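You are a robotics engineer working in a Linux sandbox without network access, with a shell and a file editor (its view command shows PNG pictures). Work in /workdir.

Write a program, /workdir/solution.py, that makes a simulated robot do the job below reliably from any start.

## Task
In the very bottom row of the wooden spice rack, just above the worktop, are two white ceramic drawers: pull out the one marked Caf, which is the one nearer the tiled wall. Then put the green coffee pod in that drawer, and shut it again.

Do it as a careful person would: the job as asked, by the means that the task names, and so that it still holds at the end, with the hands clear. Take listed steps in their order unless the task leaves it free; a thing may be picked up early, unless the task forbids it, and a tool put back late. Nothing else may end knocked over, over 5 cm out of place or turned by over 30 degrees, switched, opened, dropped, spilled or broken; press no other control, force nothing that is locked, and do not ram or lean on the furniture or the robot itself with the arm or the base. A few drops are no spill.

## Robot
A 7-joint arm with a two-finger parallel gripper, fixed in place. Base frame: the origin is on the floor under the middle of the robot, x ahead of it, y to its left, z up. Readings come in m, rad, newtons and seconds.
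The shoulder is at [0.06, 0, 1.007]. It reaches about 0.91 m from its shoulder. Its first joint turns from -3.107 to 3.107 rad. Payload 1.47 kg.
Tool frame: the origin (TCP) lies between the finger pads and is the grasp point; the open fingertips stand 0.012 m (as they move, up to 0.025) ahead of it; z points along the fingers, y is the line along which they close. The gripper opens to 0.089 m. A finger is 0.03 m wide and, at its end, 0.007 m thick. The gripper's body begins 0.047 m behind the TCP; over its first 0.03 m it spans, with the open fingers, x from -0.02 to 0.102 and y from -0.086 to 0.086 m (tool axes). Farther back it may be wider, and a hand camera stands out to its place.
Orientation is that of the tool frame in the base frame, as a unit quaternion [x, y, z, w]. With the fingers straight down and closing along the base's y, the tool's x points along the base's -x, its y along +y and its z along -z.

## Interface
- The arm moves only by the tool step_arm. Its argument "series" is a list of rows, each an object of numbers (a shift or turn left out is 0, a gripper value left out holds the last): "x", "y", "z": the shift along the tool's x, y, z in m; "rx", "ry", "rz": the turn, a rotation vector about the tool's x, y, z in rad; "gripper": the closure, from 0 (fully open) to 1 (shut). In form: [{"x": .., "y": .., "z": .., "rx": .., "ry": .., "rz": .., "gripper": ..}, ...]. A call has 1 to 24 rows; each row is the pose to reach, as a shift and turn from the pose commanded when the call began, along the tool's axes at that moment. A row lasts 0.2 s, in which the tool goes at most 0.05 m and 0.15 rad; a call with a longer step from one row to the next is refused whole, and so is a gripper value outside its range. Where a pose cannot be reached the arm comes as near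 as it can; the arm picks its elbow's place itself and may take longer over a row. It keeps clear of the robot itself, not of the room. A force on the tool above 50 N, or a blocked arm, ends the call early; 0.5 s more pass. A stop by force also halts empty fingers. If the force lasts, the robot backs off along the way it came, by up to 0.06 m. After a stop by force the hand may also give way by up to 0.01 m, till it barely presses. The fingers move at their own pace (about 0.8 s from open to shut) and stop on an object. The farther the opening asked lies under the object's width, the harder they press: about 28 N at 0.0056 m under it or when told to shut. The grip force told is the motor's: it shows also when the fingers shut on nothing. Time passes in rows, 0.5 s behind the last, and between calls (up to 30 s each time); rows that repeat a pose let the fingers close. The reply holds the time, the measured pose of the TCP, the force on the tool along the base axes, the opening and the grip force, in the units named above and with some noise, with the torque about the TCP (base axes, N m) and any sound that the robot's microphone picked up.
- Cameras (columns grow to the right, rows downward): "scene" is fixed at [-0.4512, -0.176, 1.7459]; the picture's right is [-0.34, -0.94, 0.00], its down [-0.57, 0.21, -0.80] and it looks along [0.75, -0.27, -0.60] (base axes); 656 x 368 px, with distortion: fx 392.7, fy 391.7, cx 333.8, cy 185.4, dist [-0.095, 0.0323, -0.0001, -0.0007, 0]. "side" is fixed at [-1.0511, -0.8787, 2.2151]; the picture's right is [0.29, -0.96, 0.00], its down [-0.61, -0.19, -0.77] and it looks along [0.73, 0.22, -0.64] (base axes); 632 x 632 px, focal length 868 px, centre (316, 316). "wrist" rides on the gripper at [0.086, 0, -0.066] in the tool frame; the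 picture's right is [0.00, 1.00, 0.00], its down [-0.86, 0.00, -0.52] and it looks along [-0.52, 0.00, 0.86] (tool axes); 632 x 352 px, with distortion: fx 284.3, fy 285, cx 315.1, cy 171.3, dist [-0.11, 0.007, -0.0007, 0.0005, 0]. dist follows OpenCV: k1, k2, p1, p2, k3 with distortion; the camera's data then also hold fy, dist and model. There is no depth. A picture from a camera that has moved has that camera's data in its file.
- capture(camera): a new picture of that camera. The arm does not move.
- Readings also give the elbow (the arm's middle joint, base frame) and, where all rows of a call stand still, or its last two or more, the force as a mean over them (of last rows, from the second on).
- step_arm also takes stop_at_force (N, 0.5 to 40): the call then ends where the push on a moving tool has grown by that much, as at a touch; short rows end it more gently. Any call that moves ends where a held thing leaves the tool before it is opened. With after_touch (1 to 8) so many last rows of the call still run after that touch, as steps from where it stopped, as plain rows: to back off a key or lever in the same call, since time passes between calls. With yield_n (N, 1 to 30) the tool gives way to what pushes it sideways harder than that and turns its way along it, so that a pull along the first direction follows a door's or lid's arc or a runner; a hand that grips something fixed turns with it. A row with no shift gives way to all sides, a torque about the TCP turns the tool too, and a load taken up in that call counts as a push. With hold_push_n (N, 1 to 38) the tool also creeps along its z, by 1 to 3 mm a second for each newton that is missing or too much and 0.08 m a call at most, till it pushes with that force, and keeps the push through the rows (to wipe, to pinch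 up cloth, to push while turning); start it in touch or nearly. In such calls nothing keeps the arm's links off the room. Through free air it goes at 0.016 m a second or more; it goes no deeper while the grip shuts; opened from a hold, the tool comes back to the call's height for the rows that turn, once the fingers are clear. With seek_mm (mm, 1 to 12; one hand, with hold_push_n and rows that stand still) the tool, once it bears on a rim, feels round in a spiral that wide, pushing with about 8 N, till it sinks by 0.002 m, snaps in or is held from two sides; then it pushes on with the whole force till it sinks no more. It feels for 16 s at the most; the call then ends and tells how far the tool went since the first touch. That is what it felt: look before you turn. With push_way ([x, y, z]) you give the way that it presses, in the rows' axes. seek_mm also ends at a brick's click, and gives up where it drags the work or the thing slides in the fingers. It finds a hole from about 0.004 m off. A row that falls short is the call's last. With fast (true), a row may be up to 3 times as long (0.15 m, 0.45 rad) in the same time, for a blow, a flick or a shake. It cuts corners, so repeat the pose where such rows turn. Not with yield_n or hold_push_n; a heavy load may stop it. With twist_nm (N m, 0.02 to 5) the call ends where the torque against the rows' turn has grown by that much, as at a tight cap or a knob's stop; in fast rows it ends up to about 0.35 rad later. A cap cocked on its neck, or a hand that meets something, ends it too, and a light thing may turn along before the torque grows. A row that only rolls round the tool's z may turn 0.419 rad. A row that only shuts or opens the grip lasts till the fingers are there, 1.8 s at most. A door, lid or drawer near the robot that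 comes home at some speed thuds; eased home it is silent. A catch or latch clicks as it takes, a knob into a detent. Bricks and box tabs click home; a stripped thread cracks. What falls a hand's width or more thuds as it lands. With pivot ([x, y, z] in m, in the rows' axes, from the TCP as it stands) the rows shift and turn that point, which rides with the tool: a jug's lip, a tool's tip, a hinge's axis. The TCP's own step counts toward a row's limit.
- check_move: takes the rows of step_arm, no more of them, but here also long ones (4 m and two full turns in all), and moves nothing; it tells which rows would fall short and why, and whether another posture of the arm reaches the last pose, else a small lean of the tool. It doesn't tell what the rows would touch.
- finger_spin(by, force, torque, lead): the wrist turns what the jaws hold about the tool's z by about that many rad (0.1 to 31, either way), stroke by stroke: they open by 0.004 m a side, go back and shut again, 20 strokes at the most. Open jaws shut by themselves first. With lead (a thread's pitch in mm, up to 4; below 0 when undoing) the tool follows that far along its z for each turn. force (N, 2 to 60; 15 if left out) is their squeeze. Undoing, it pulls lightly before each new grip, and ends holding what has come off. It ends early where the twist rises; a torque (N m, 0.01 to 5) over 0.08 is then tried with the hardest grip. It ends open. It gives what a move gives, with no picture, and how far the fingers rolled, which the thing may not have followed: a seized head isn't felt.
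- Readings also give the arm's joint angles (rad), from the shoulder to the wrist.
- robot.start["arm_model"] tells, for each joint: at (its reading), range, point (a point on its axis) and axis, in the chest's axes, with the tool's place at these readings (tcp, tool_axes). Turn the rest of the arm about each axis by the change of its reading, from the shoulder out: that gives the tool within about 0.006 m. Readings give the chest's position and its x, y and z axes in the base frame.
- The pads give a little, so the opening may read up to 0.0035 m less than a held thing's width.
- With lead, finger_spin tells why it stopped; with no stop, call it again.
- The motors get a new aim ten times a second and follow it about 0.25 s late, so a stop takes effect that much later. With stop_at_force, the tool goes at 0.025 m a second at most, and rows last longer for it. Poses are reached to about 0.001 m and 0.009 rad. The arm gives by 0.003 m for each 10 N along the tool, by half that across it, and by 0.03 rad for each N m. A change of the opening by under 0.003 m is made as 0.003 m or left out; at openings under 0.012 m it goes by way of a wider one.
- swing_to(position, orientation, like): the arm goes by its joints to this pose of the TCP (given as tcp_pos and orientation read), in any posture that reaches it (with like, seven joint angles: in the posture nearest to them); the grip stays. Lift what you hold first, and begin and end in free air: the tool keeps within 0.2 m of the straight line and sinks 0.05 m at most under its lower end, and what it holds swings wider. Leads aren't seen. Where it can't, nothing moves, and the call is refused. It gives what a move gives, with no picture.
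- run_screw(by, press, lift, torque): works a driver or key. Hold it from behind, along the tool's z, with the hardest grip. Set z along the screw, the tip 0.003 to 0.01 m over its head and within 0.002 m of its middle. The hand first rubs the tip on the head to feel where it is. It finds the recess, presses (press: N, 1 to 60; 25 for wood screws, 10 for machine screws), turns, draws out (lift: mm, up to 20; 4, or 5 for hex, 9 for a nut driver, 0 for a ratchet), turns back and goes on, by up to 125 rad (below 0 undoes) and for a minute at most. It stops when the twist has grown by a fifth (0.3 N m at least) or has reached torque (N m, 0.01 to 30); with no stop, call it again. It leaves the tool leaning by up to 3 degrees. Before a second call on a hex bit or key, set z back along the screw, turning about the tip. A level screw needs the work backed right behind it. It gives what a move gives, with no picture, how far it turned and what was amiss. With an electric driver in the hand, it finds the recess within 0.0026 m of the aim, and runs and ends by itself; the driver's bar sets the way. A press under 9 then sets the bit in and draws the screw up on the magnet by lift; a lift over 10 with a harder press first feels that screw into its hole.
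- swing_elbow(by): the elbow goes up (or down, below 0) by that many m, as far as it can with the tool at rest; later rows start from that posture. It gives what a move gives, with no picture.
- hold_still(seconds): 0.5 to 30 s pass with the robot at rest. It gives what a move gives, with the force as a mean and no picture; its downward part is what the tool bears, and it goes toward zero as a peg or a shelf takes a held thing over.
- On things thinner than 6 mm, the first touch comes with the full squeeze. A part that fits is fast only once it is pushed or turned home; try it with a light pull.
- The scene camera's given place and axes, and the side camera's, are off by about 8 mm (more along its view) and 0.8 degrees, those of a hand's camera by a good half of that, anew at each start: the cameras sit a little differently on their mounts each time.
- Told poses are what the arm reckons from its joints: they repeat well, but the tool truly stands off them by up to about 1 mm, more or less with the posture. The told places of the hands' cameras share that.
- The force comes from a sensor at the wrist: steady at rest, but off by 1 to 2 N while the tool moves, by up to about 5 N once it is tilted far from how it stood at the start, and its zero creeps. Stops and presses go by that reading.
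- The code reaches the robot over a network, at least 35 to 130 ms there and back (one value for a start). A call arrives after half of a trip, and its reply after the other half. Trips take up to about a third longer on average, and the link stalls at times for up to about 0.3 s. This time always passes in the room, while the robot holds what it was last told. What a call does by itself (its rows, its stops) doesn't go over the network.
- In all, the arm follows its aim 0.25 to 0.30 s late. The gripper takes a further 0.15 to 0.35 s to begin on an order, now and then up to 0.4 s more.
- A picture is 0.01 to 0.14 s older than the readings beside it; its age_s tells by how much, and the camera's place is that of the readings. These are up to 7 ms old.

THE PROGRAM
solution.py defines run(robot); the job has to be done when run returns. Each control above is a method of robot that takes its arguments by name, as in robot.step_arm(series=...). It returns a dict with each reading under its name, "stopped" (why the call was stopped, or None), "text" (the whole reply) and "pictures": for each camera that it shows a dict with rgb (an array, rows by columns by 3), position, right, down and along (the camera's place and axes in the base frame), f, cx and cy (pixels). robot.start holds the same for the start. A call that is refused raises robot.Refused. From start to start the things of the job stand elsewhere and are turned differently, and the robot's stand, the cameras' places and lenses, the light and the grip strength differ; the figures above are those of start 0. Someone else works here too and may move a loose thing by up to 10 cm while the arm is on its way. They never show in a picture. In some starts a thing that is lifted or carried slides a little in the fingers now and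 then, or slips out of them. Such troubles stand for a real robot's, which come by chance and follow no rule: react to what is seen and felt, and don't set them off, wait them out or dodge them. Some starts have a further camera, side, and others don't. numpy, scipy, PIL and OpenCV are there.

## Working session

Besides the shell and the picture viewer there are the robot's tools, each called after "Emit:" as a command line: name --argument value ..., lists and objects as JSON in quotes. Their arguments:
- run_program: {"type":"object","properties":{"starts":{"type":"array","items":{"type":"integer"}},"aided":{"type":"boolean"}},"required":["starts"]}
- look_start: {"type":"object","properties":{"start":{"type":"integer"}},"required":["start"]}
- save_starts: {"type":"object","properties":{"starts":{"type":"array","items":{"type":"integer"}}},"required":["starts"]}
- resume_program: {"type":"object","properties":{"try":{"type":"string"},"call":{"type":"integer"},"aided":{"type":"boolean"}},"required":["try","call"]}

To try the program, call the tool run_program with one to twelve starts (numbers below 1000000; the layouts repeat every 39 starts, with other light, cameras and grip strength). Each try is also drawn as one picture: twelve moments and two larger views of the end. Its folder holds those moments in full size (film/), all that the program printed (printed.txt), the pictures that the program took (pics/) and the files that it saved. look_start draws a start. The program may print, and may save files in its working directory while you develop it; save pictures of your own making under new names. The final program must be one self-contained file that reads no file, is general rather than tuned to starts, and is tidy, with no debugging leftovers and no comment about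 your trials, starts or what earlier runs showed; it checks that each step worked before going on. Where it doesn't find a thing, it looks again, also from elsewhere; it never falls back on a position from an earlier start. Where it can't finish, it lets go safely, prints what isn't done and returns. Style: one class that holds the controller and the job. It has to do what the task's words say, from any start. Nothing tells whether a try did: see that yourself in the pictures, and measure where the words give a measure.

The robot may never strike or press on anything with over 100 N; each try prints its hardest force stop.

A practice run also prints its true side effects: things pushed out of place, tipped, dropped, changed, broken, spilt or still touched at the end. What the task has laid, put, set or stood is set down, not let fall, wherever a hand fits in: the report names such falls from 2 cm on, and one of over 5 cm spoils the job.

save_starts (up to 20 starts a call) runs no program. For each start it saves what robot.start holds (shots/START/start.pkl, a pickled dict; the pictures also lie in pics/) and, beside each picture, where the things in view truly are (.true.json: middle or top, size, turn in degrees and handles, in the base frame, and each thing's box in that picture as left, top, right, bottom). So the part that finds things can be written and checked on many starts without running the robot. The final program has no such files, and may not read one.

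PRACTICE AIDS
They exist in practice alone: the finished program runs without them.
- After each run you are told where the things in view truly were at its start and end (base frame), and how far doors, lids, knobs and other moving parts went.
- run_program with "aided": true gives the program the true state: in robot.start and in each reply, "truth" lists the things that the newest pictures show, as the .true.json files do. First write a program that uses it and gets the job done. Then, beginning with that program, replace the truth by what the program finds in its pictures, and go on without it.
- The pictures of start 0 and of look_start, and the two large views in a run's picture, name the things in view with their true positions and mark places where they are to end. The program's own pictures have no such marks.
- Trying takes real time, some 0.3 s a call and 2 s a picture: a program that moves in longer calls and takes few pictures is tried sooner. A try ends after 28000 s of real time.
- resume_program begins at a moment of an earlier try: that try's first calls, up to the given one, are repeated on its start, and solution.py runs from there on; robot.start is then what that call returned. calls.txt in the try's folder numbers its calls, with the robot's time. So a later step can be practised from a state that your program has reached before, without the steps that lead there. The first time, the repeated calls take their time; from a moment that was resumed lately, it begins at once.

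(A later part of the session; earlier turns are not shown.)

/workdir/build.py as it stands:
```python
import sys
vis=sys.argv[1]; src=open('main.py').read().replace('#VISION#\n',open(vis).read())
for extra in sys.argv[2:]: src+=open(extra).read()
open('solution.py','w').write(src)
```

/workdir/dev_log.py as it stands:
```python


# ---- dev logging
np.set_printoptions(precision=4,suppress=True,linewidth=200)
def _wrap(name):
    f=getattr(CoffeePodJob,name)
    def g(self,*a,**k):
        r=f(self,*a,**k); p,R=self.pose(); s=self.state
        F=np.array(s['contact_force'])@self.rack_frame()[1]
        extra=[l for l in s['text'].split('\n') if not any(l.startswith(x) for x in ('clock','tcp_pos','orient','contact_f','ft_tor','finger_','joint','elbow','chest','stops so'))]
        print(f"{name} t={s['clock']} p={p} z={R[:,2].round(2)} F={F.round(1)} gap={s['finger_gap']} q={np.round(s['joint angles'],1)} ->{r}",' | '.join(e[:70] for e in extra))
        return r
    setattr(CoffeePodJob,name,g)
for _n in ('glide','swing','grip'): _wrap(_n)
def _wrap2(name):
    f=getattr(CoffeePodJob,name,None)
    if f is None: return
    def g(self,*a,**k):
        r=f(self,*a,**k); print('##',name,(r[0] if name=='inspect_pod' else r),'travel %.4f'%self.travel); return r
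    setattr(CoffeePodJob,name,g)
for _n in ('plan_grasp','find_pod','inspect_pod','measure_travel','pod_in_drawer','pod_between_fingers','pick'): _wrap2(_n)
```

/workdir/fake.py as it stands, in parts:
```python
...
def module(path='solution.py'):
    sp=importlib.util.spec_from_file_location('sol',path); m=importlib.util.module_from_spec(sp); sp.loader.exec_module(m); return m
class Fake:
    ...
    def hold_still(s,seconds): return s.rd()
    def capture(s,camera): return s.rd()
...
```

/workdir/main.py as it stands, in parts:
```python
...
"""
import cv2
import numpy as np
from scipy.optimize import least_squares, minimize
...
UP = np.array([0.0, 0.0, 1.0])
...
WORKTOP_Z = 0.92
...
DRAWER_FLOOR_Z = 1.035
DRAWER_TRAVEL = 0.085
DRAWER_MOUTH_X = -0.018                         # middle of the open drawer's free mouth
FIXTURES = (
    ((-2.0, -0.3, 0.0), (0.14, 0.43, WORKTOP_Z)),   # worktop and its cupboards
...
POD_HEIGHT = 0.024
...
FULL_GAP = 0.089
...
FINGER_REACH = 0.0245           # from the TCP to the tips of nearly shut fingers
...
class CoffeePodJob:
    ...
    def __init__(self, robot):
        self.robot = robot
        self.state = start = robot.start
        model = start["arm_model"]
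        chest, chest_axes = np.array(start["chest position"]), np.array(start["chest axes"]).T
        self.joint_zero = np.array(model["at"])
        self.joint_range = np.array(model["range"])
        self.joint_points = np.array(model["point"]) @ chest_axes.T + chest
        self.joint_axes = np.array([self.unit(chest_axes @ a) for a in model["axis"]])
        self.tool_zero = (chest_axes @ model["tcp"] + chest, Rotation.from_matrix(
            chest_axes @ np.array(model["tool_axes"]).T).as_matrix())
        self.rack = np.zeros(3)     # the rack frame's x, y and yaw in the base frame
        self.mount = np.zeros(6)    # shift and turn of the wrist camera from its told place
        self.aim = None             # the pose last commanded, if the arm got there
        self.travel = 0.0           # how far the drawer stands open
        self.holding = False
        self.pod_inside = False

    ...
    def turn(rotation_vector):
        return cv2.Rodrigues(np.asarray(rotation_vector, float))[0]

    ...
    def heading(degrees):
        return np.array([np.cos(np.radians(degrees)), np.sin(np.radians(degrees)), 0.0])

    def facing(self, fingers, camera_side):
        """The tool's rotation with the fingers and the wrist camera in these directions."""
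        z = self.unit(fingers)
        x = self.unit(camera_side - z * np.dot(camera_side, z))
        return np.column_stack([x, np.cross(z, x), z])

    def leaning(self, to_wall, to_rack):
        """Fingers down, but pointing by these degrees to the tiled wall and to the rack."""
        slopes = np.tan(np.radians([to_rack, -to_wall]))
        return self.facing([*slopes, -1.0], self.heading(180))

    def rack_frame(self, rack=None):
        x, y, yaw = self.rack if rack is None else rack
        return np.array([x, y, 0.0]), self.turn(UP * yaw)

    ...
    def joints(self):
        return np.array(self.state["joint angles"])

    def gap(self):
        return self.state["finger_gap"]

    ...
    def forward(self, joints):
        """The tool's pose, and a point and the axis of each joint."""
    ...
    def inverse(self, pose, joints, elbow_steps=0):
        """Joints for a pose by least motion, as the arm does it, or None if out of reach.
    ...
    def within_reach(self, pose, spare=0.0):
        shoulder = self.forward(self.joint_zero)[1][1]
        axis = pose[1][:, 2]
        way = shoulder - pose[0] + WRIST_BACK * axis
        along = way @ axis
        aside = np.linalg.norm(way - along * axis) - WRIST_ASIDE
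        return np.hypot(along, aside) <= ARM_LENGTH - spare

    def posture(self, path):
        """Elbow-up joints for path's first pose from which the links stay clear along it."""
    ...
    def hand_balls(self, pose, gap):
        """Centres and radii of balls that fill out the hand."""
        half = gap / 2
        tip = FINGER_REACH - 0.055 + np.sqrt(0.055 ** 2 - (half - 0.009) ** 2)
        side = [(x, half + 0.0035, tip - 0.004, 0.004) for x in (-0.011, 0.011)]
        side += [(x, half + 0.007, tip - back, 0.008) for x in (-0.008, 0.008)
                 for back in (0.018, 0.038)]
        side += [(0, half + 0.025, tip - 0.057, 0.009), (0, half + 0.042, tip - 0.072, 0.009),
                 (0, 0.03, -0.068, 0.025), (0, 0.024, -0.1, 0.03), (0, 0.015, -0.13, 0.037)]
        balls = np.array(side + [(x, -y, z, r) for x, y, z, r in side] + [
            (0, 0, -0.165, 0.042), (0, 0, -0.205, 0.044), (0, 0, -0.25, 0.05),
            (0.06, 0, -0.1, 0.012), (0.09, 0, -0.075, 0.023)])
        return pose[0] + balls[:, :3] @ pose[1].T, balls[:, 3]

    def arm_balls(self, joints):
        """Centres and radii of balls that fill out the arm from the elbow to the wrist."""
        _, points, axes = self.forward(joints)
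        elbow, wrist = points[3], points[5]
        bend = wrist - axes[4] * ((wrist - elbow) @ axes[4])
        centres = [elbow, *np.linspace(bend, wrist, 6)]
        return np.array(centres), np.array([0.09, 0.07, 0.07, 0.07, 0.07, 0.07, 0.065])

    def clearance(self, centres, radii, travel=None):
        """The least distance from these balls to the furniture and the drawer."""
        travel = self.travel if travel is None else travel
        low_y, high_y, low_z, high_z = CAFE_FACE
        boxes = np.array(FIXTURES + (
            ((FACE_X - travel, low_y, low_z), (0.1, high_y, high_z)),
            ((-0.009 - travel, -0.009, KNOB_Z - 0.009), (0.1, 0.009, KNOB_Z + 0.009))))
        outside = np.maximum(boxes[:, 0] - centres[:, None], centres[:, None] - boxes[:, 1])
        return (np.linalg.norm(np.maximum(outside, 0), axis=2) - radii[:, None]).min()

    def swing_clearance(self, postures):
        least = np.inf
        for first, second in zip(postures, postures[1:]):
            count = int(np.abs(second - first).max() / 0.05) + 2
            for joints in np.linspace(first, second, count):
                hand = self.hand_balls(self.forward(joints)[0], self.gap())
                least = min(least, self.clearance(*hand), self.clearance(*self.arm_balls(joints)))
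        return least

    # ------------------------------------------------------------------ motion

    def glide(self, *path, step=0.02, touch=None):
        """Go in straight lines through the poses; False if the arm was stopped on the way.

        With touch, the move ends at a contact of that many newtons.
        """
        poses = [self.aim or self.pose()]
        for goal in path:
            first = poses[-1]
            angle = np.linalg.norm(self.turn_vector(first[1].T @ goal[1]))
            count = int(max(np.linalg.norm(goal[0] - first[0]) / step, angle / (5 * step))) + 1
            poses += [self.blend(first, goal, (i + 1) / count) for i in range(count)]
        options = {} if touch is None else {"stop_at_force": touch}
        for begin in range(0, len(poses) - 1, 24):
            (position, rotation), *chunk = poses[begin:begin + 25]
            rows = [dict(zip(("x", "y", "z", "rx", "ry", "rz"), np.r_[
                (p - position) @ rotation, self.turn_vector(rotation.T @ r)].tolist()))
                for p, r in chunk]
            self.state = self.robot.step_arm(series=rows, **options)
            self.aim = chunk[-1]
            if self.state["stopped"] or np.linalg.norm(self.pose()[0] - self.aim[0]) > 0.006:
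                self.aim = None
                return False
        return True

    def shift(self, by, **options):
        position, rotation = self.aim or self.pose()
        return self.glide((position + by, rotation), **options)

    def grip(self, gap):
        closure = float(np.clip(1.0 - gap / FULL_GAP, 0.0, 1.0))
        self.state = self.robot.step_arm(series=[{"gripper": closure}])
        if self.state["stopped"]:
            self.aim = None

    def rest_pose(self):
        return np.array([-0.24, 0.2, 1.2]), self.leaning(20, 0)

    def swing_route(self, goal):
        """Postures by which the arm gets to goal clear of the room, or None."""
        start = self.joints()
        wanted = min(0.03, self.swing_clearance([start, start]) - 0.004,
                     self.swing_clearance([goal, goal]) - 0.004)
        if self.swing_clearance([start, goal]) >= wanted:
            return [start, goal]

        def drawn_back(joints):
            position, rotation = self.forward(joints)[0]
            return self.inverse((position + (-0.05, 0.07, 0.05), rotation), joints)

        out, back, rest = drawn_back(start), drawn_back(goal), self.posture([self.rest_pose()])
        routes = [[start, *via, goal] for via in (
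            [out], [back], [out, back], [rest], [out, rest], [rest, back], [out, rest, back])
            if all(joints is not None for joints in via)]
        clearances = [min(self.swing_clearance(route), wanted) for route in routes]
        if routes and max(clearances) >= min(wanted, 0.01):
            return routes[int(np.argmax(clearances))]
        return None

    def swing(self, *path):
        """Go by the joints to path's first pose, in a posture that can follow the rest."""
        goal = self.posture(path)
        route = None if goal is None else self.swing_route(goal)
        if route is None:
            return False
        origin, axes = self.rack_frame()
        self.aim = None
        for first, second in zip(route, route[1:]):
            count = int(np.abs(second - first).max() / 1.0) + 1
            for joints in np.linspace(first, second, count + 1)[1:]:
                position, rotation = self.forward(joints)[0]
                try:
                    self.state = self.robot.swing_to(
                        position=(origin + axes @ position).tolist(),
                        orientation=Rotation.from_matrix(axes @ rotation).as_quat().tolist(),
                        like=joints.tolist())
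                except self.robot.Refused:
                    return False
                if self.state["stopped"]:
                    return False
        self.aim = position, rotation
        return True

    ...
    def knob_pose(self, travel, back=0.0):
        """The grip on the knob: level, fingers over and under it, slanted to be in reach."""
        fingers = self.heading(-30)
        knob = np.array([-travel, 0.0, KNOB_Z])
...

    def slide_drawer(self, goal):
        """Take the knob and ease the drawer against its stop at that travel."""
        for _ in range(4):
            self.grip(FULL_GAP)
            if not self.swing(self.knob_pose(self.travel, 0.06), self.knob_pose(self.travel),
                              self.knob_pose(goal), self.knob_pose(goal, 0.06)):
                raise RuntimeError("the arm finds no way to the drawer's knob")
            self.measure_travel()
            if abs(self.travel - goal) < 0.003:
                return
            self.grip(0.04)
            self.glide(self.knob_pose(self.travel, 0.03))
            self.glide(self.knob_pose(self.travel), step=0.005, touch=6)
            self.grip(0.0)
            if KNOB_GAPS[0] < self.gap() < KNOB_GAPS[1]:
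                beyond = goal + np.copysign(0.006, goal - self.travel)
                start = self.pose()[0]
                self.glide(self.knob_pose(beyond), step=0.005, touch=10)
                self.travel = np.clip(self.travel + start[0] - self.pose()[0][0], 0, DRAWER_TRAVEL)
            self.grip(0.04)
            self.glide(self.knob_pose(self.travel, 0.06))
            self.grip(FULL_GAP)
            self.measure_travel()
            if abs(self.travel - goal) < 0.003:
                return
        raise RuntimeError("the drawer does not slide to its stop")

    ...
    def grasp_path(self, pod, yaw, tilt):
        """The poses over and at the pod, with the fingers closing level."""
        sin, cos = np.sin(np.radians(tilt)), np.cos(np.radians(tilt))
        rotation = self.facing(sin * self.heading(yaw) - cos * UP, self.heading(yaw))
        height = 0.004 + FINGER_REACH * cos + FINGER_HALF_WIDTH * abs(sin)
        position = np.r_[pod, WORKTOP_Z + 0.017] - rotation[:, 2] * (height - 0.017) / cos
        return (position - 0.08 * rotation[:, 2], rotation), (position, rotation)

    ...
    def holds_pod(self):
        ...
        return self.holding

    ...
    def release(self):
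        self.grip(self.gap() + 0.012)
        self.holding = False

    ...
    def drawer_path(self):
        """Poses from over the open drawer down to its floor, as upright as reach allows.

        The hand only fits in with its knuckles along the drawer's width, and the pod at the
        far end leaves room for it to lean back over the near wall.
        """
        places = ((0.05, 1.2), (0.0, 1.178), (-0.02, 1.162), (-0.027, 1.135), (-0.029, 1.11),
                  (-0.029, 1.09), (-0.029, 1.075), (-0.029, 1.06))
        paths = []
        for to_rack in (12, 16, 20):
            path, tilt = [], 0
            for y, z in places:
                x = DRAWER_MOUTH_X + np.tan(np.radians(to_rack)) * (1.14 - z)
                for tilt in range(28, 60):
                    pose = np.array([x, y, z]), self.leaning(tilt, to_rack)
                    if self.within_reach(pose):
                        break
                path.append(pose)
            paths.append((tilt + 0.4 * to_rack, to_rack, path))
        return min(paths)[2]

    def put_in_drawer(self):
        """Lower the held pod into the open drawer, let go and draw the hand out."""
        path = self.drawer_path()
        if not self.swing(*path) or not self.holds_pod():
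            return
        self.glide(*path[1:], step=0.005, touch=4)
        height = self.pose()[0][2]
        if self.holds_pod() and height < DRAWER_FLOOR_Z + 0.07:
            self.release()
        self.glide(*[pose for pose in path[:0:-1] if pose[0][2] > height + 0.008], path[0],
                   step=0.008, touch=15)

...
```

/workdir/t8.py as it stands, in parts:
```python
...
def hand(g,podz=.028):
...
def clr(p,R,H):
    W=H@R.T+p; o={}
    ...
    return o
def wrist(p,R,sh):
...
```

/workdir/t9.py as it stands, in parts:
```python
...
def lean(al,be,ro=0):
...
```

```bash
cd /workdir; cat > t11.py <<'EOF'
from t9 import *
H=hand(.034,.0315); H2=hand(.044,.0315)[:-21]
def path(k,be,ro,x0):
    P=[]
    def pose(y,z):
        p=np.array([x0+np.tan(np.radians(be))*(1.14-z),y,z])
        for al in range(25,60):
            if wrist(p,lean(al,be,ro),np.array([*k,1.007]))<.644: break
        return p,al
    for y,z in ((0.05,1.2),(0.0,1.182),(-.018,1.162),(-.024,1.135),(-.026,1.11)): P.append(pose(y,z))
    al=pose(-.026,1.085)[1]
    P.append(pose(np.interp(al,(25,35),(-.024,-.028)),np.interp(al,(25,35,42),(1.076,1.088,1.102))))
    return P
for be,ro,x0 in ((15,8,-.026),(18,8,-.026),(18,8,-.028),(20,10,-.026),(20,10,-.024),(22,10,-.026)):
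  print(be,ro,x0)
  for k in ((-.465,.657),(-.362,.6),(-.312,.7),(-.212,.75)):
    P=path(k,be,ro,x0); o={}; e={}
    for (p,a),(q,b) in zip(P,P[1:]):
        for t in np.linspace(0,1,6):
            for HH in (H,H2):
                c=clr(p+(q-p)*t,lean(a+(b-a)*t,be,ro),HH)
                for n,v in c.items():
                    if v<o.get(n,9): o[n]=v; e[n]=(p+(q-p)*t)[2]
    print('  ',k,[a for p,a in P],P[-1][0].round(3),{n:(round(v*1e3),round(float(e[n]),3)) for n,v in o.items() if v<.012})
EOF
python3 t11.py
```

```text
15 8 -0.026
   (-0.465, 0.657) [34, 42, 45, 44, 42, 42] [-0.015 -0.028  1.098] {'front': (5, 1.098), 'near': (0, 1.098), 'far': (5, 1.098), 'jars': (5, 1.098)}
   (-0.362, 0.6) [25, 25, 25, 25, 25, 25] [-0.009 -0.024  1.076] {'front': (6, 1.076), 'near': (10, 1.076), 'far': (8, 1.11), 'rack': (12, 1.076), 'jars': (3, 1.076), 'floor': (4, 1.076)}
   (-0.312, 0.7) [25, 33, 34, 33, 31, 28] [-0.01  -0.026  1.081] {'front': (6, 1.081), 'near': (9, 1.125), 'far': (8, 1.11), 'jars': (3, 1.081), 'floor': (8, 1.081)}
   (-0.212, 0.75) [29, 37, 39, 38, 36, 34] [-0.011 -0.027  1.086] {'front': (5, 1.086), 'near': (5, 1.086), 'far': (7, 1.086), 'jars': (3, 1.086), 'floor': (12, 1.086)}
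18 8 -0.026
   (-0.465, 0.657) [31, 40, 43, 42, 41, 40] [-0.012 -0.028  1.096] {'front': (4, 1.096), 'near': (2, 1.096), 'far': (5, 1.096), 'jars': (6, 1.096)}
   (-0.362, 0.6) [25, 25, 25, 25, 25, 25] [-0.005 -0.024  1.076] {'front': (5, 1.076), 'near': (10, 1.076), 'far': (7, 1.076), 'jars': (4, 1.076), 'floor': (4, 1.076)}
   (-0.312, 0.7) [25, 32, 34, 32, 30, 28] [-0.006 -0.025  1.08 ] {'front': (5, 1.08), 'near': (9, 1.08), 'far': (8, 1.11), 'jars': (4, 1.08), 'floor': (7, 1.08)}
   (-0.212, 0.75) [29, 37, 39, 37, 35, 34] [-0.008 -0.027  1.086] {'front': (4, 1.086), 'near': (4, 1.086), 'far': (6, 1.086), 'jars': (5, 1.086), 'floor': (11, 1.086)}
18 8 -0.028
   (-0.465, 0.657) [31, 40, 42, 42, 40, 40] [-0.014 -0.028  1.096] {'front': (3, 1.096), 'near': (2, 1.096), 'far': (5, 1.096), 'jars': (8, 1.096)}
   (-0.362, 0.6) [25, 25, 25, 25, 25, 25] [-0.007 -0.024  1.076] {'front': (3, 1.076), 'near': (10, 1.076), 'far': (7, 1.076), 'jars': (6, 1.076), 'floor': (4, 1.076)}
   (-0.312, 0.7) [25, 32, 33, 32, 30, 27] [-0.008 -0.025  1.08 ] {'front': (3, 1.08), 'near': (10, 1.125), 'far': (8, 1.11), 'jars': (6, 1.08), 'floor': (7, 1.08)}
   (-0.212, 0.75) [28, 37, 39, 37, 35, 33] [-0.01  -0.027  1.086] {'front': (3, 1.086), 'near': (6, 1.086), 'far': (6, 1.086), 'jars': (7, 1.086), 'floor': (12, 1.086)}
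20 10 -0.026
   (-0.465, 0.657) [30, 39, 42, 41, 40, 39] [-0.009 -0.028  1.094] {'front': (4, 1.094), 'near': (2, 1.094), 'far': (5, 1.094), 'jars': (6, 1.094)}
   (-0.362, 0.6) [25, 25, 25, 25, 25, 25] [-0.003 -0.024  1.076] {'front': (5, 1.076), 'near': (10, 1.076), 'far': (6, 1.076), 'jars': (4, 1.076), 'floor': (4, 1.076)}
   (-0.312, 0.7) [25, 31, 33, 32, 30, 27] [-0.004 -0.025  1.08 ] {'front': (5, 1.08), 'near': (10, 1.125), 'far': (8, 1.11), 'jars': (5, 1.08), 'floor': (7, 1.08)}
   (-0.212, 0.75) [28, 37, 38, 37, 35, 33] [-0.006 -0.027  1.086] {'front': (4, 1.086), 'near': (6, 1.086), 'far': (7, 1.086), 'jars': (5, 1.086), 'floor': (12, 1.086)}
20 10 -0.024
   (-0.465, 0.657) [30, 39, 42, 41, 40, 40] [-0.008 -0.028  1.096] {'front': (6, 1.096), 'near': (1, 1.096), 'far': (5, 1.096), 'jars': (5, 1.096)}
   (-0.362, 0.6) [25, 25, 25, 25, 25, 25] [-0.001 -0.024  1.076] {'front': (7, 1.076), 'near': (10, 1.076), 'far': (6, 1.076), 'jars': (2, 1.076), 'floor': (4, 1.076)}
   (-0.312, 0.7) [25, 31, 33, 32, 30, 27] [-0.002 -0.025  1.08 ] {'front': (7, 1.08), 'near': (10, 1.125), 'far': (8, 1.11), 'jars': (3, 1.08), 'floor': (7, 1.08)}
   (-0.212, 0.75) [28, 37, 39, 37, 35, 34] [-0.004 -0.027  1.086] {'front': (6, 1.086), 'near': (4, 1.086), 'far': (6, 1.086), 'jars': (3, 1.086), 'floor': (11, 1.086)}
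22 10 -0.026
   (-0.465, 0.657) [28, 38, 40, 40, 39, 39] [-0.007 -0.028  1.094] {'front': (4, 1.094), 'near': (2, 1.094), 'far': (5, 1.094), 'jars': (7, 1.094)}
   (-0.362, 0.6) [25, 25, 25, 25, 25, 25] [-0.    -0.024  1.076] {'front': (4, 1.076), 'near': (11, 1.076), 'far': (6, 1.076), 'jars': (5, 1.076), 'floor': (4, 1.076)}
   (-0.312, 0.7) [25, 30, 32, 31, 29, 27] [-0.001 -0.025  1.078] {'front': (4, 1.078), 'near': (10, 1.078), 'far': (8, 1.11), 'jars': (5, 1.078), 'floor': (6, 1.078)}
   (-0.212, 0.75) [28, 36, 38, 37, 35, 33] [-0.004 -0.027  1.086] {'front': (4, 1.086), 'near': (6, 1.086), 'far': (6, 1.086), 'jars': (6, 1.086), 'floor': (12, 1.086)}
```

```bash
cd /workdir; cut -c1-230 runs/006_start0/printed.txt | head -50; sed -n 1,75p runs/006_start0/calls.txt | cut -c1-110 | tail -52
```

```text
swing t=4.6 p=[-0.1393  0.0803  1.2   ] z=[ 0.43 -0.52 -0.74] F=[-1.   1.7  1.9] gap=0.0888 q=[-1.6  0.3 -0.   1.3  0.6  1.   1.2] ->True 
swing t=13.2 p=[-0.1102  0.1299  1.1594] z=[ 0.82 -0.57 -0.1 ] F=[-1.7  3.6  2. ] gap=0.0888 q=[-1.7  0.1  0.   1.9  1.7  1.1 -2. ] ->True 
swing t=17.7 p=[-0.0968  0.0557  1.0648] z=[ 0.86 -0.5   0.  ] F=[-1.9  3.5  1.4] gap=0.0888 q=[-1.7  0.5 -0.   1.6  1.8  1.2 -0.6] ->True 
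   true pod [-0.284  0.158  0.932] 0
## find_pod [-0.284  0.158] travel 0.0000
## plan_grasp (195, 0) travel 0.0000
grip t=21.2 p=[-0.0969  0.0559  1.065 ] z=[ 0.86 -0.5   0.  ] F=[-2.1  3.5  1.4] gap=0.0888 q=[-1.7  0.5 -0.   1.6  1.8  1.2 -0.6] ->None mean force: [-1.99, 3.52, 1.44]
swing t=22.3 p=[-0.0623  0.0359  1.0651] z=[ 0.87 -0.5   0.  ] F=[-1.9  3.4  1.7] gap=0.0888 q=[-1.6  0.6  0.   1.5  1.8  1.2 -0.6] ->True 
## measure_travel None travel 0.0000
grip t=25.5 p=[-0.0625  0.0359  1.0653] z=[ 0.87 -0.5  -0.  ] F=[-1.8  3.2  1.9] gap=0.04 q=[-1.6  0.6  0.   1.5  1.8  1.2 -0.6] ->None mean force: [-2.13, 3.38, 1.82]
glide t=26.6 p=[-0.0364  0.0206  1.0651] z=[ 0.87 -0.5  -0.  ] F=[-1.9  3.7  1.8] gap=0.04 q=[-1.6  0.6  0.   1.5  1.8  1.1 -0.6] ->True 
glide t=28.7 p=[-0.0106  0.0059  1.0651] z=[ 0.87 -0.5  -0.  ] F=[-1.7  3.7  1.7] gap=0.04 q=[-1.6  0.7  0.   1.4  1.8  1.1 -0.6] ->True 
grip t=30.2 p=[-0.0106  0.0059  1.0657] z=[ 0.87 -0.5  -0.  ] F=[-2.1  3.3  3.5] gap=0.0173 q=[-1.6  0.7  0.   1.4  1.8  1.1 -0.6] ->None mean force: [-1.88, 3.51, 2.37]
glide t=34.7 p=[-0.0953  0.0059  1.0656] z=[ 0.87 -0.5  -0.  ] F=[4.7 0.3 3.6] gap=0.0173 q=[-1.7  0.7 -0.   1.4  1.8  1.2 -0.5] ->False 
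grip t=37.0 p=[-0.0953  0.0059  1.0656] z=[ 0.87 -0.5  -0.  ] F=[-2.1  3.5  1.8] gap=0.0397 q=[-1.7  0.7 -0.   1.4  1.8  1.2 -0.5] ->None mean force: [-1.63, 3.53, 2.04]
glide t=38.5 p=[-0.1541  0.0367  1.064 ] z=[ 0.86 -0.5   0.  ] F=[-1.7  3.6  1.6] gap=0.0397 q=[-1.8  0.6 -0.1  1.5  1.8  1.3 -0.6] ->False 
grip t=40.1 p=[-0.1532  0.0365  1.0649] z=[ 0.86 -0.5   0.  ] F=[-1.3  3.5  1.7] gap=0.0888 q=[-1.8  0.6 -0.1  1.5  1.8  1.3 -0.6] ->None mean force: [-1.52, 3.41, 1.54]
## measure_travel None travel 0.0850
   true pod [-0.284  0.158  0.932] 0
## find_pod [-0.284  0.158] travel 0.0850
## plan_grasp (195, 0) travel 0.0850
grip t=44.0 p=[-0.1532  0.0365  1.0648] z=[ 0.86 -0.5   0.  ] F=[-1.4  3.3  1.6] gap=0.0599 q=[-1.8  0.6 -0.1  1.5  1.8  1.3 -0.6] ->None mean force: [-1.39, 3.3, 1.6]
## plan_grasp (195, 0) travel 0.0850
swing t=47.7 p=[-0.2842  0.1582  1.0278] z=[-0.  0. -1.] F=[-0.1  0.1 -0.5] gap=0.0599 q=[-1.7  0.4 -0.1  1.3  0.   1.4  1.2] ->True 
   true pod [-0.284  0.158  0.932] 0
## inspect_pod [-0.284  0.158] travel 0.0850
## plan_grasp (195, 0) travel 0.0850
glide t=50.7 p=[-0.2841  0.1587  0.9841] z=[-0.  0. -1.] F=[ 0.   0.2 -0.1] gap=0.0599 q=[-1.6  0.4 -0.1  1.4  0.   1.3  1.2] ->True 
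glide t=53.0 p=[-0.284   0.1582  0.948 ] z=[-0.  0. -1.] F=[ 0.1  0.1 -0.2] gap=0.0599 q=[-1.6  0.4 -0.1  1.5  0.   1.2  1.2] ->True 
   true pod [-0.284  0.158  0.932] 0
## pod_between_fingers True travel 0.0850
grip t=55.7 p=[-0.284   0.1583  0.9482] z=[-0. -0. -1.] F=[ 0.1  0.2 -0.2] gap=0.0332 q=[-1.6  0.4 -0.1  1.5  0.   1.2  1.2] ->None mean force: [0.04, 0.07, -0.2]
glide t=57.8 p=[-0.2839  0.1583  1.0285] z=[-0.  0. -1.] F=[0.  0.3 0. ] gap=0.0332 q=[-1.6  0.4 -0.1  1.3  0.   1.4  1.2] ->True 
## pick (195, 0) travel 0.0850
swing t=59.6 p=[-0.0301  0.0504  1.2001] z=[ 0.18 -0.49 -0.85] F=[-0.8  1.4  1.9] gap=0.0332 q=[-1.3  0.6 -0.1  0.7  0.1  1.3  1.7] ->True 
glide t=68.8 p=[-0.0054 -0.0288  1.0813] z=[ 0.18 -0.55 -0.81] F=[-0.5  1.6  2.2] gap=0.0332 q=[-1.3  0.9 -0.1  0.6  0.1  1.   1.7] ->False stopped in row 15: the force on the tool changed by as much as was ask
grip t=70.1 p=[-0.0054 -0.0288  1.0814] z=[ 0.17 -0.55 -0.82] F=[-0.9  1.4  2.4] gap=0.0448 q=[-1.3  0.9 -0.1  0.6  0.1  1.   1.7] ->None mean force: [-0.85, 1.51, 2.35]
glide t=77.4 p=[-0.0311  0.0501  1.1997] z=[ 0.18 -0.49 -0.85] F=[-0.5  1.2  1.7] gap=0.0448 q=[-1.3  0.6 -0.1  0.7  0.2  1.3  1.7] ->True 
grip t=78.6 p=[-0.0311  0.0502  1.2001] z=[ 0.18 -0.49 -0.85] F=[-0.4  1.6  1.7] gap=0.0597 q=[-1.3  0.6 -0.1  0.7  0.2  1.3  1.7] ->None mean force: [-0.6, 1.48, 1.69]
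swing t=82.6 p=[-0.0407  0.0849  1.255 ] z=[ 0.02 -0.61 -0.79] F=[-0.6  0.6  1.7] gap=0.0597 q=[-1.2  0.4 -0.1  0.9 -0.1  1.2  1.9] ->False the wrist leant on something, up to 22 N | stopped: the arm was blocked; the commanded pos
   true pod [ 0.005 -0.042  1.047] 0
## pod_in_drawer True travel 0.0850
grip t=85.3 p=[-0.0415  0.0852  1.2554] z=[ 0.02 -0.61 -0.79] F=[-1.3  1.5  2.5] gap=0.0888 q=[-1.2  0.4 -0.1  1.  -0.1  1.2  1.9] ->None mean force: [-1.22, 1.38, 2.54]
swing t=89.1 p=[-0.0462  0.0779  1.0786] z=[ 0.82 -0.21 -0.52] F=[0.3 2.1 0.9] gap=0.0888 q=[-1.6  0.5 -0.   1.3  1.1  1.3  0.3] ->False stopped: the force on the tool passed its limit at 50 N (the readings 
Traceback (most recent call last):
  File "solution.py", line 544, in run
9 13.2 s swing_to
10 14.3 s hold_still
11 14.4 s capture
12 16.1 s swing_to
13 17.7 s swing_to
14 18.9 s hold_still
15 19.0 s capture
16 20.1 s hold_still
17 20.3 s capture
18 21.2 s step_arm
19 22.3 s swing_to
20 23.5 s hold_still
21 23.6 s capture
22 25.5 s step_arm
23 26.6 s step_arm
24 28.7 s step_arm
25 30.2 s step_arm
26 34.7 s step_arm
27 37.0 s step_arm
28 38.5 s step_arm
29 40.1 s step_arm
30 41.3 s hold_still
31 41.4 s capture
32 42.5 s hold_still
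33 42.7 s capture
34 44.0 s step_arm
35 45.9 s swing_to
36 47.7 s swing_to
37 48.9 s hold_still
38 49.0 s capture
39 50.7 s step_arm
40 53.0 s step_arm
41 54.1 s hold_still
42 54.2 s capture
43 55.7 s step_arm
44 57.8 s step_arm
45 59.6 s swing_to
46 65.1 s step_arm
47 68.8 s step_arm
48 70.1 s step_arm
49 77.4 s step_arm
50 78.6 s step_arm
51 79.8 s hold_still
52 79.9 s capture
53 81.0 s hold_still
54 81.2 s capture
55 82.6 s swing_to
56 83.7 s hold_still
57 83.9 s capture
58 85.3 s step_arm
59 87.2 s swing_to
60 89.1 s swing_to
```

```bash
cd /workdir; cp main.py main_v1.py; python3 - <<'EOF'
s=open('main.py').read()
def rep(a,b):
    global s
    assert s.count(a)==1,(s.count(a),a)
    s=s.replace(a,b)
def between(a,b,new):
    global s
    i=s.index(a); j=s.index(b,i); s=s[:i]+new+s[j:]
rep('''DRAWER_MOUTH_X = -0.018                         # middle of the open drawer's free mouth
''','')
rep('''            (0.06, 0, -0.1, 0.012), (0.09, 0, -0.075, 0.023)])''','''            (0.06, 0, -0.1, 0.012), (0.09, 0, -0.075, 0.023), (-0.04, 0, -0.102, 0.024)])''')
between("        outside = np.maximum(boxes","    # ------------------------------------------------------------------ motion",'''        outside = np.maximum(boxes[:, 0] - centres[:, None], centres[:, None] - boxes[:, 1])
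        depth = np.minimum(outside.max(axis=2), 0)
        return (np.linalg.norm(np.maximum(outside, 0), axis=2) + depth - radii[:, None]).min()

    def body_clearance(self, joints):
        """The hand's and the arm's least distance to the room, and to small things in it."""
        centres, radii = self.hand_balls(self.forward(joints)[0], self.gap())
        return min(self.clearance(centres, radii), self.clearance(*self.arm_balls(joints)),
                   (centres[:, 2] - radii).min() - WORKTOP_Z - POD_HEIGHT)

    def route_margin(self, postures):
        """How much more room than it should a swing through the postures keeps at least."""
        samples = np.vstack([np.linspace(a, b, int(np.abs(b - a).max() / 0.04) + 2)
                             for a, b in zip(postures, postures[1:])])
        gone = np.r_[0.0, np.cumsum(np.abs(np.diff(samples, axis=0)).max(axis=1))]
        room = np.array([self.body_clearance(joints) for joints in samples])
        near_ends = np.minimum(room[0] + 0.03 * gone, room[-1] + 0.03 * (gone[-1] - gone))
        return (room - np.minimum(0.025, near_ends - 0.003)).min()

''')
between("            self.aim = chunk[-1]","    def shift(",'''            self.aim = None if self.state["stopped"] else chunk[-1]
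            if self.aim is None or np.linalg.norm(self.pose()[0] - self.aim[0]) > 0.005:
                return False
        return True

''')
between("    def shift(","    def grip(","")
between("        start = self.joints()\n        wanted","    def swing(self",'''        start = self.joints()
        if self.body_clearance(goal) < 0.005:
            return None
        if self.route_margin([start, goal]) >= 0.0:
            return [start, goal]

        def drawn_back(joints):
            position, rotation = self.forward(joints)[0]
            return self.inverse((position + (-0.05, 0.07, 0.05), rotation), joints)

        out, back, rest = drawn_back(start), drawn_back(goal), self.posture([self.rest_pose()])
        for via in ([out], [back], [out, back], [rest], [out, rest], [rest, back],
                    [out, rest, back]):
            if all(joints is not None for joints in via):
                if self.route_margin([start, *via, goal]) >= 0.0:
                    return [start, *via, goal]
        return None

''')
rep("beyond = goal + np.copysign(0.006, goal - self.travel)","beyond = goal + np.copysign(0.01, goal - self.travel)")
rep("self.glide(self.knob_pose(beyond), step=0.005, touch=10)","self.glide(self.knob_pose(beyond), step=0.005, touch=6)")
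rep("height = 0.004 + FINGER_REACH","height = 0.006 + FINGER_REACH")
between("        places = ((0.05, 1.2)","    def put_in_drawer",'''        def pose_at(position):
            for tilt in range(25, 60):
                pose = np.array(position), self.leaning(tilt, 20) @ self.turn(UP * np.radians(10))
                if self.within_reach(pose):
                    break
            return pose, tilt

        tilt = pose_at((-0.006, -0.026, 1.085))[1]
        end_z = np.interp(tilt, (25, 35, 42), (1.076, 1.088, 1.102))
        end = (-0.0045 - 0.364 * (end_z - 1.08), np.interp(tilt, (25, 35), (-0.024, -0.028)), end_z)
        return [pose_at(position)[0] for position in (
            (-0.045, 0.05, 1.2), (-0.035, 0.0, 1.182), (-0.028, -0.018, 1.162),
            (-0.022, -0.024, 1.135), (-0.0155, -0.026, 1.11), end)]

''')
rep("if self.holds_pod() and height < DRAWER_FLOOR_Z + 0.07:\n            self.release()","if self.holds_pod() and height < path[-1][0][2] + 0.015:\n            self.release()")
rep("self.grip(self.gap() + 0.012)","self.grip(self.gap() + 0.01)")
open('main.py','w').write(s)
EOF
cat > vis_truth.py <<'EOF'
    def look(self, camera="wrist", tag=""):
        self.state = self.robot.hold_still(seconds=0.5)
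        r = self.robot.capture(camera=camera)
        self.things = r["truth"]
        if "pictures" in r:
            import pickle
            self.count = getattr(self, "count", 0) + 1
            pickle.dump(dict(tag=tag, pic=r["pictures"][camera], truth=r["truth"], rack=self.rack, pose=self.pose(), gap=self.gap(), travel=self.travel),
                        open(f"look_{self.count:02d}_{tag}.pkl", "wb"))
        return r

    def thing(self, key):
        t = [x for x in self.things if key in x["name"] and ("now" in x or key == "pod")]
        return t[0] if t else None

    def find_rack(self):
        self.things = self.robot.start["truth"]
        d = self.thing("Caf"); a = -np.array(d["axis"])
        self.rack = np.array([*d["handles"][0][:2], np.round(np.arctan2(a[1], a[0]) / (np.pi / 4)) * np.pi / 4])

    def survey_rack(self):
        views = ((np.array([-0.14, 0.1, 1.2]), self.leaning(35, 30)),
                 (np.array([-0.09, 0.15, 1.17]), self.facing(self.heading(-35) - 0.05 * UP, UP)),
                 self.knob_pose(0, 0.1))
        for v in views:
            if self.swing(v):
                self.look(tag="survey")

    def measure_travel(self):
        self.look(tag="travel")
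        self.travel = self.thing("Caf")["now"]

    def true_pod(self):
        o, A = self.rack_frame(); t = self.thing("pod")
        if t is None: return None
        print("   true pod", (t["centre"] - o) @ A, t["tilt"])
        return ((t["centre"] - o) @ A)

    def find_pod(self):
        self.grip(FULL_GAP)
        self.swing((np.array([-0.25, 0.24, 1.25]), self.facing(self.heading(270) * 0.58 - UP, self.heading(270))))
        self.look(tag="over")
        p = self.true_pod()
        if p is None:
            self.look("scene", tag="scene")
            p = self.true_pod()
        return p[:2]

    def inspect_pod(self):
        self.look(tag="hover")
        p = self.true_pod()
        return (None if p is None else p[:2]), None

    def pod_between_fingers(self, pod):
        self.look(tag="at")
        p = self.true_pod()
        return p is not None and np.linalg.norm(p[:2] - pod) < 0.01

    def pod_in_drawer(self):
        self.look(tag="entry")
        self.swing((np.array([-0.07, 0.07, 1.19]), self.facing(self.leaning(38, 18)[:, 2], self.heading(270))))
        self.look(tag="lookin")
        p = self.true_pod()
        return p is not None and p[2] > 1.03

EOF
python3 build.py vis_truth.py dev_log.py; python3 fake.py $(seq 0 29)
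```

```text
0 None elbow 1.15 [] fails 0 ['(195, 0)', '(195, 0)', '(195, 0)', '(195, 0)'] 0.7s
1 None elbow 1.24 [] fails 0 ['(195, 0)', '(195, 0)', '(195, 0)', '(195, 0)'] 0.8s
2 None elbow 1.18 [] fails 0 ['(195, 0)', '(195, 0)', '(195, 0)', '(195, 0)'] 0.7s
3 None elbow 1.24 [] fails 0 ['(195, 0)', '(195, 0)', '(195, 0)', '(195, 0)'] 0.8s
4 None elbow 1.23 [] fails 0 ['(195, 0)', '(195, 0)', '(195, 0)', '(195, 0)'] 0.7s
5 None elbow 1.24 [] fails 0 ['(195, 0)', '(195, 0)', '(195, 0)', '(195, 0)'] 0.8s
6 None elbow 1.23 [] fails 0 ['(195, 0)', '(195, 0)', '(195, 0)', '(195, 0)'] 0.8s
7 None elbow 1.24 [] fails 0 ['(195, 0)', '(195, 0)', '(195, 0)', '(195, 0)'] 0.7s
8 None elbow 1.18 [] fails 0 ['None', '(150, -10)', '(150, -10)', '(195, 0)', '(195, 0)', '(195, 0)', '(195, 0)'] 0.9s
9 None elbow 1.23 [] fails 0 ['(195, 0)', '(195, 0)', '(195, 0)', '(195, 0)'] 0.7s
10 None elbow 1.24 [] fails 0 ['(195, 0)', '(195, 0)', '(195, 0)', '(195, 0)'] 0.8s
11 None elbow 1.24 [] fails 0 ['(195, 0)', '(195, 0)', '(195, 0)', '(195, 0)'] 0.7s
12 None elbow 1.16 [] fails 0 ['(195, 0)', '(195, 0)', '(195, 0)', '(195, 0)'] 0.6s
13 None elbow 1.24 [] fails 0 ['(195, 0)', '(195, 0)', '(195, 0)', '(195, 0)'] 0.6s
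14 None elbow 1.16 [] fails 0 ['(195, 0)', '(195, 0)', '(195, 0)', '(195, 0)'] 0.7s
15 None elbow 1.23 [] fails 0 ['(195, 0)', '(195, 0)', '(195, 0)', '(195, 0)'] 0.7s
16 None elbow 1.25 [] fails 0 ['(195, 0)', '(195, 0)', '(195, 0)', '(195, 0)'] 0.8s
17 None elbow 1.16 [] fails 0 ['(195, 0)', '(195, 0)', '(195, 0)', '(195, 0)'] 0.7s
18 None elbow 1.23 [] fails 0 ['(195, 0)', '(195, 0)', '(195, 0)', '(195, 0)'] 0.7s
19 None elbow 1.25 [] fails 0 ['(195, 0)', '(195, 0)', '(195, 0)', '(195, 0)'] 0.8s
20 None elbow 1.24 [] fails 3 ['(195, 0)', '(195, 0)', '(195, 0)', '(195, 0)'] 1.5s
21 None elbow 1.18 [] fails 0 ['(135, -20)', '(135, -20)', '(135, -20)', '(135, -20)'] 0.6s
22 None elbow 1.24 [] fails 0 ['(195, 0)', '(195, 0)', '(195, 0)', '(195, 0)'] 0.8s
23 None elbow 1.25 [] fails 0 ['(195, 0)', '(195, 0)', '(195, 0)', '(195, 0)'] 0.8s
24 None elbow 1.15 [] fails 0 ['(195, 0)', '(195, 0)', '(195, 0)', '(195, 0)'] 0.9s
25 None elbow 1.20 [] fails 3 ['(195, 0)', '(195, 0)', '(195, 0)', '(195, 0)'] 1.6s
26 None elbow 1.23 [] fails 0 ['(195, 0)', '(195, 0)', '(195, 0)', '(195, 0)'] 0.8s
27 None elbow 1.23 [] fails 0 ['(195, 0)', '(195, 0)', '(195, 0)', '(195, 0)'] 0.7s
28 None elbow 1.24 [] fails 0 ['(195, 0)', '(195, 0)', '(195, 0)', '(195, 0)'] 0.8s
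29 None elbow 1.22 [] fails 0 ['None', '(180, -20)', '(180, -20)', '(195, 0)', '(195, 0)', '(195, 0)', '(195, 0)'] 1.1s
```

```bash
cd /workdir; cat > t12.py <<'EOF'
from fake import *
m=module()
for i in range(30):
    f=Fake(i,m); j=f.k; q=np.array(f.start['joint angles'])
    g=j.posture([(np.array([-0.14, 0.1, 1.2]), j.leaning(35, 30))])
    print(i,'start clr %.3f'%j.body_clearance(q),j.pose()[0],q.round(1),'margin %.3f'%j.route_margin([q,g]))
EOF
python3 t12.py; python3 fake.py 20 | head -8 | cut -c1-200
```

```text
0 start clr 0.125 [0.006  0.5907 1.3493] [-0.5 -0.2 -0.1  1.  -0.   2.3  2.5] margin -0.063
1 start clr 0.273 [-0.3727  0.2834  1.3189] [-1.6 -0.2  0.   1.1  0.   2.2  1.5] margin 0.111
2 start clr 0.191 [-0.1789  0.4135  1.3186] [-1.2 -0.2 -0.1  1.2 -0.   2.2  1.9] margin 0.056
3 start clr 0.190 [-0.1159  0.505   1.319 ] [-0.7 -0.3  0.2  1.3  0.1  2.2  2.7] margin 0.014
4 start clr 0.309 [-0.3446  0.3799  1.3191] [-1.  -0.3 -0.   1.2 -0.   2.2  2.1] margin 0.112
5 start clr 0.174 [-0.1847  0.3914  1.3183] [ 1.4 -0.4 -0.5  1.3 -0.3  2.3 -2.4] margin -0.027
6 start clr 0.131 [-0.0404  0.5462  1.3189] [ 1.2 -0.4 -0.5  1.3 -0.2  2.2 -2.5] margin -0.069
7 start clr 0.224 [-0.2488  0.3803  1.3398] [-0.9 -0.2  0.   1.1  0.   2.3  2.3] margin 0.095
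8 start clr 0.362 [-0.4119  0.3928  1.3186] [-2.  -0.1 -0.1  1.  -0.   2.2  1.1] margin 0.112
9 start clr 0.266 [-0.2973  0.3792  1.3185] [-0.9 -0.3  0.   1.2  0.   2.2  2.3] margin 0.112
10 start clr 0.177 [-0.168   0.4044  1.319 ] [-0.5 -0.3 -0.2  1.2 -0.1  2.2  2.4] margin 0.039
11 start clr 0.272 [-0.4636  0.2825  1.3191] [-1.8 -0.1 -0.1  1.  -0.   2.2  1.3] margin 0.104
12 start clr 0.264 [-0.2698  0.4339  1.3187] [ 1.5 -0.5 -0.6  1.2 -0.4  2.3 -2.4] margin 0.009
13 start clr 0.271 [-0.4531  0.2813  1.3186] [-1.8 -0.1 -0.1  1.1 -0.   2.2  1.3] margin 0.105
14 start clr 0.179 [-0.0983  0.5331  1.3191] [-0.5 -0.3 -0.1  1.2 -0.   2.2  2.5] margin -0.010
15 start clr 0.253 [-0.281   0.3817  1.3408] [-0.9 -0.2  0.1  1.1  0.   2.3  2.3] margin 0.106
16 start clr 0.193 [-0.1213  0.4911  1.3193] [-0.6 -0.3  0.1  1.3  0.1  2.2  2.7] margin 0.017
17 start clr 0.244 [-0.2204  0.4464  1.3186] [-0.6 -0.3  0.   1.3  0.   2.2  2.6] margin 0.079
18 start clr 0.212 [-0.2234  0.3946  1.3194] [-0.6 -0.3 -0.   1.3  0.   2.2  2.6] margin 0.078
19 start clr 0.188 [-0.1946  0.3748  1.3192] [-0.9 -0.3 -0.   1.2 -0.   2.2  2.2] margin 0.057
20 start clr 0.109 [-0.0269  0.4938  1.3192] [ 1.5 -0.5 -0.6  1.2 -0.4  2.3 -2.5] margin -0.075
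21 start clr 0.201 [-0.195   0.406   1.3188] [-1.3 -0.2 -0.   1.2 -0.   2.2  1.8] margin 0.066
22 start clr 0.263 [-0.3267  0.2937  1.3415] [-1.1 -0.1 -0.3  0.9 -0.   2.3  1.7] margin 0.111
23 start clr 0.224 [-0.2812  0.3124  1.3189] [-1.2 -0.2 -0.1  1.2 -0.   2.2  1.9] margin 0.103
24 start clr 0.274 [-0.6011  0.428   1.2304] [ 1.  -0.6 -0.4  1.7 -0.2  2.  -2.6] margin 0.112
25 start clr 0.097 [0.0019 0.5587 1.319 ] [ 0.5 -0.1  0.   1.   0.   2.2 -2.6] margin -0.075
26 start clr 0.160 [-0.0773  0.4929  1.3188] [ 1.4 -0.5 -0.6  1.2 -0.4  2.3 -2.5] margin -0.055
27 start clr 0.283 [-0.3164  0.379   1.3188] [-0.9 -0.3 -0.   1.2 -0.   2.2  2.2] margin 0.111
28 start clr 0.276 [-0.3531  0.2868  1.3188] [-1.4 -0.2 -0.1  1.1 -0.   2.2  1.6] margin 0.112
29 start clr 0.262 [-0.3265  0.2946  1.3187] [-1.3 -0.2 -0.1  1.1 -0.   2.2  1.7] margin 0.112
swing t=0.0 p=[-0.0269  0.4938  1.3192] z=[ 0. -0. -1.] F=[0. 0. 0.] gap=0.0888 q=[ 1.5 -0.5 -0.6  1.2 -0.4  2.3 -2.5] ->False 
swing t=0.0 p=[-0.0269  0.4938  1.3192] z=[ 0. -0. -1.] F=[0. 0. 0.] gap=0.0888 q=[ 1.5 -0.5 -0.6  1.2 -0.4  2.3 -2.5] ->False 
swing t=0.0 p=[-0.0269  0.4938  1.3192] z=[ 0. -0. -1.] F=[0. 0. 0.] gap=0.0888 q=[ 1.5 -0.5 -0.6  1.2 -0.4  2.3 -2.5] ->False 
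grip t=0 p=[-0.0265  0.4939  1.3192] z=[ 0. -0. -1.] F=[0. 0. 0.] gap=0.089 q=[ 1.5 -0.5 -0.6  1.2 -0.4  2.3 -2.5] ->None 
swing t=0 p=[-0.25  0.24  1.25] z=[-0.   -0.5  -0.87] F=[0. 0. 0.] gap=0.089 q=[-0.8 -0.5 -0.   1.9  0.   1.2 -0.1] ->True 
   true pod [-0.4115  0.1952  0.932 ] 0
## find_pod [-0.4115  0.1952] travel 0.0000
## plan_grasp (195, 0) travel 0.0000
```

```bash
cd /workdir; python3 - <<'EOF'
s=open('main.py').read()
def rep(a,b):
    global s
    assert s.count(a)==1,(s.count(a),a)
    s=s.replace(a,b)
def between(a,b,new):
    global s
    i=s.index(a); j=s.index(b,i); s=s[:i]+new+s[j:]
between("        start = self.joints()\n        if self.body_clearance(goal)","    def swing(self",'''        if self.body_clearance(goal) < 0.005:
            return None

        def detours(joints):
            position, rotation = self.forward(joints)[0]
            return [self.inverse((place, rotation), joints)
                    for place in (position + (-0.05, 0.07, 0.05), OPEN_AIR)]

        start = self.joints()
        vias = [joints for joints in detours(start) + detours(goal)[::-1] if joints is not None]
        for count in range(len(vias) + 1):
            for chosen in combinations(vias, count):
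                if self.route_margin([start, *chosen, goal]) >= 0.0:
                    return [start, *chosen, goal]
        return None

''')
rep("import cv2\n","from itertools import combinations\n\nimport cv2\n")
rep("FIXTURES = (","OPEN_AIR = np.array([-0.3, 0.28, 1.25])         # a place with room to turn the hand over\nFIXTURES = (")
rep("np.minimum(0.025, near_ends - 0.003)","np.minimum(self.berth, near_ends - 0.003)")
rep("        self.aim = None             # the pose last commanded, if the arm got there\n","        self.berth = 0.08           # the room that a swing keeps, wide until the rack is measured\n        self.aim = None             # the pose last commanded, unless the arm was stopped\n")
open('main.py','w').write(s)
s=open('vis_truth.py').read()
rep('''                self.look(tag="survey")
''','''                self.look(tag="survey")
                self.berth = 0.03
''')
open('vis_truth.py','w').write(s)
EOF
python3 build.py vis_truth.py dev_log.py; python3 fake.py $(seq 0 29) | cut -c1-60
```

```text
0 None elbow 1.15 [] fails 0 ['(195, 0)', '(195, 0)', '(195,
1 None elbow 1.22 [] fails 0 ['(195, 0)', '(195, 0)', '(195,
2 None elbow 1.18 [] fails 0 ['(195, 0)', '(195, 0)', '(195,
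3 None elbow 1.22 [] fails 0 ['(195, 0)', '(195, 0)', '(195,
4 None elbow 1.23 [] fails 0 ['(195, 0)', '(195, 0)', '(195,
5 None elbow 1.24 [] fails 0 ['(195, 0)', '(195, 0)', '(195,
6 None elbow 1.23 [] fails 0 ['(195, 0)', '(195, 0)', '(195,
7 None elbow 1.24 [] fails 0 ['(195, 0)', '(195, 0)', '(195,
8 None elbow 1.18 [] fails 0 ['None', '(150, -10)', '(150, -
9 None elbow 1.23 [] fails 0 ['(195, 0)', '(195, 0)', '(195,
10 None elbow 1.22 [] fails 0 ['(195, 0)', '(195, 0)', '(195
11 None elbow 1.22 [] fails 0 ['(195, 0)', '(195, 0)', '(195
12 None elbow 1.16 [] fails 0 ['(195, 0)', '(195, 0)', '(195
13 None elbow 1.22 [] fails 0 ['(195, 0)', '(195, 0)', '(195
14 None elbow 1.16 [] fails 0 ['(195, 0)', '(195, 0)', '(195
15 None elbow 1.23 [] fails 0 ['(195, 0)', '(195, 0)', '(195
16 None elbow 1.22 [] fails 0 ['(195, 0)', '(195, 0)', '(195
17 None elbow 1.16 [] fails 0 ['(195, 0)', '(195, 0)', '(195
18 None elbow 1.23 [] fails 0 ['(195, 0)', '(195, 0)', '(195
19 None elbow 1.22 [] fails 0 ['(195, 0)', '(195, 0)', '(195
20 None elbow 1.24 [] fails 0 ['(195, 0)', '(195, 0)', '(195
21 None elbow 1.18 [] fails 0 ['(135, -20)', '(135, -20)', '
22 None elbow 1.22 [] fails 0 ['(195, 0)', '(195, 0)', '(195
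23 None elbow 1.22 [] fails 0 ['(195, 0)', '(195, 0)', '(195
24 None elbow 1.15 [] fails 0 ['(195, 0)', '(195, 0)', '(195
25 None elbow 1.20 [] fails 0 ['(195, 0)', '(195, 0)', '(195
26 None elbow 1.23 [] fails 0 ['(195, 0)', '(195, 0)', '(195
27 None elbow 1.23 [] fails 0 ['(195, 0)', '(195, 0)', '(195
28 None elbow 1.22 [] fails 0 ['(195, 0)', '(195, 0)', '(195
29 None elbow 1.22 [] fails 0 ['None', '(180, -20)', '(180, 
```

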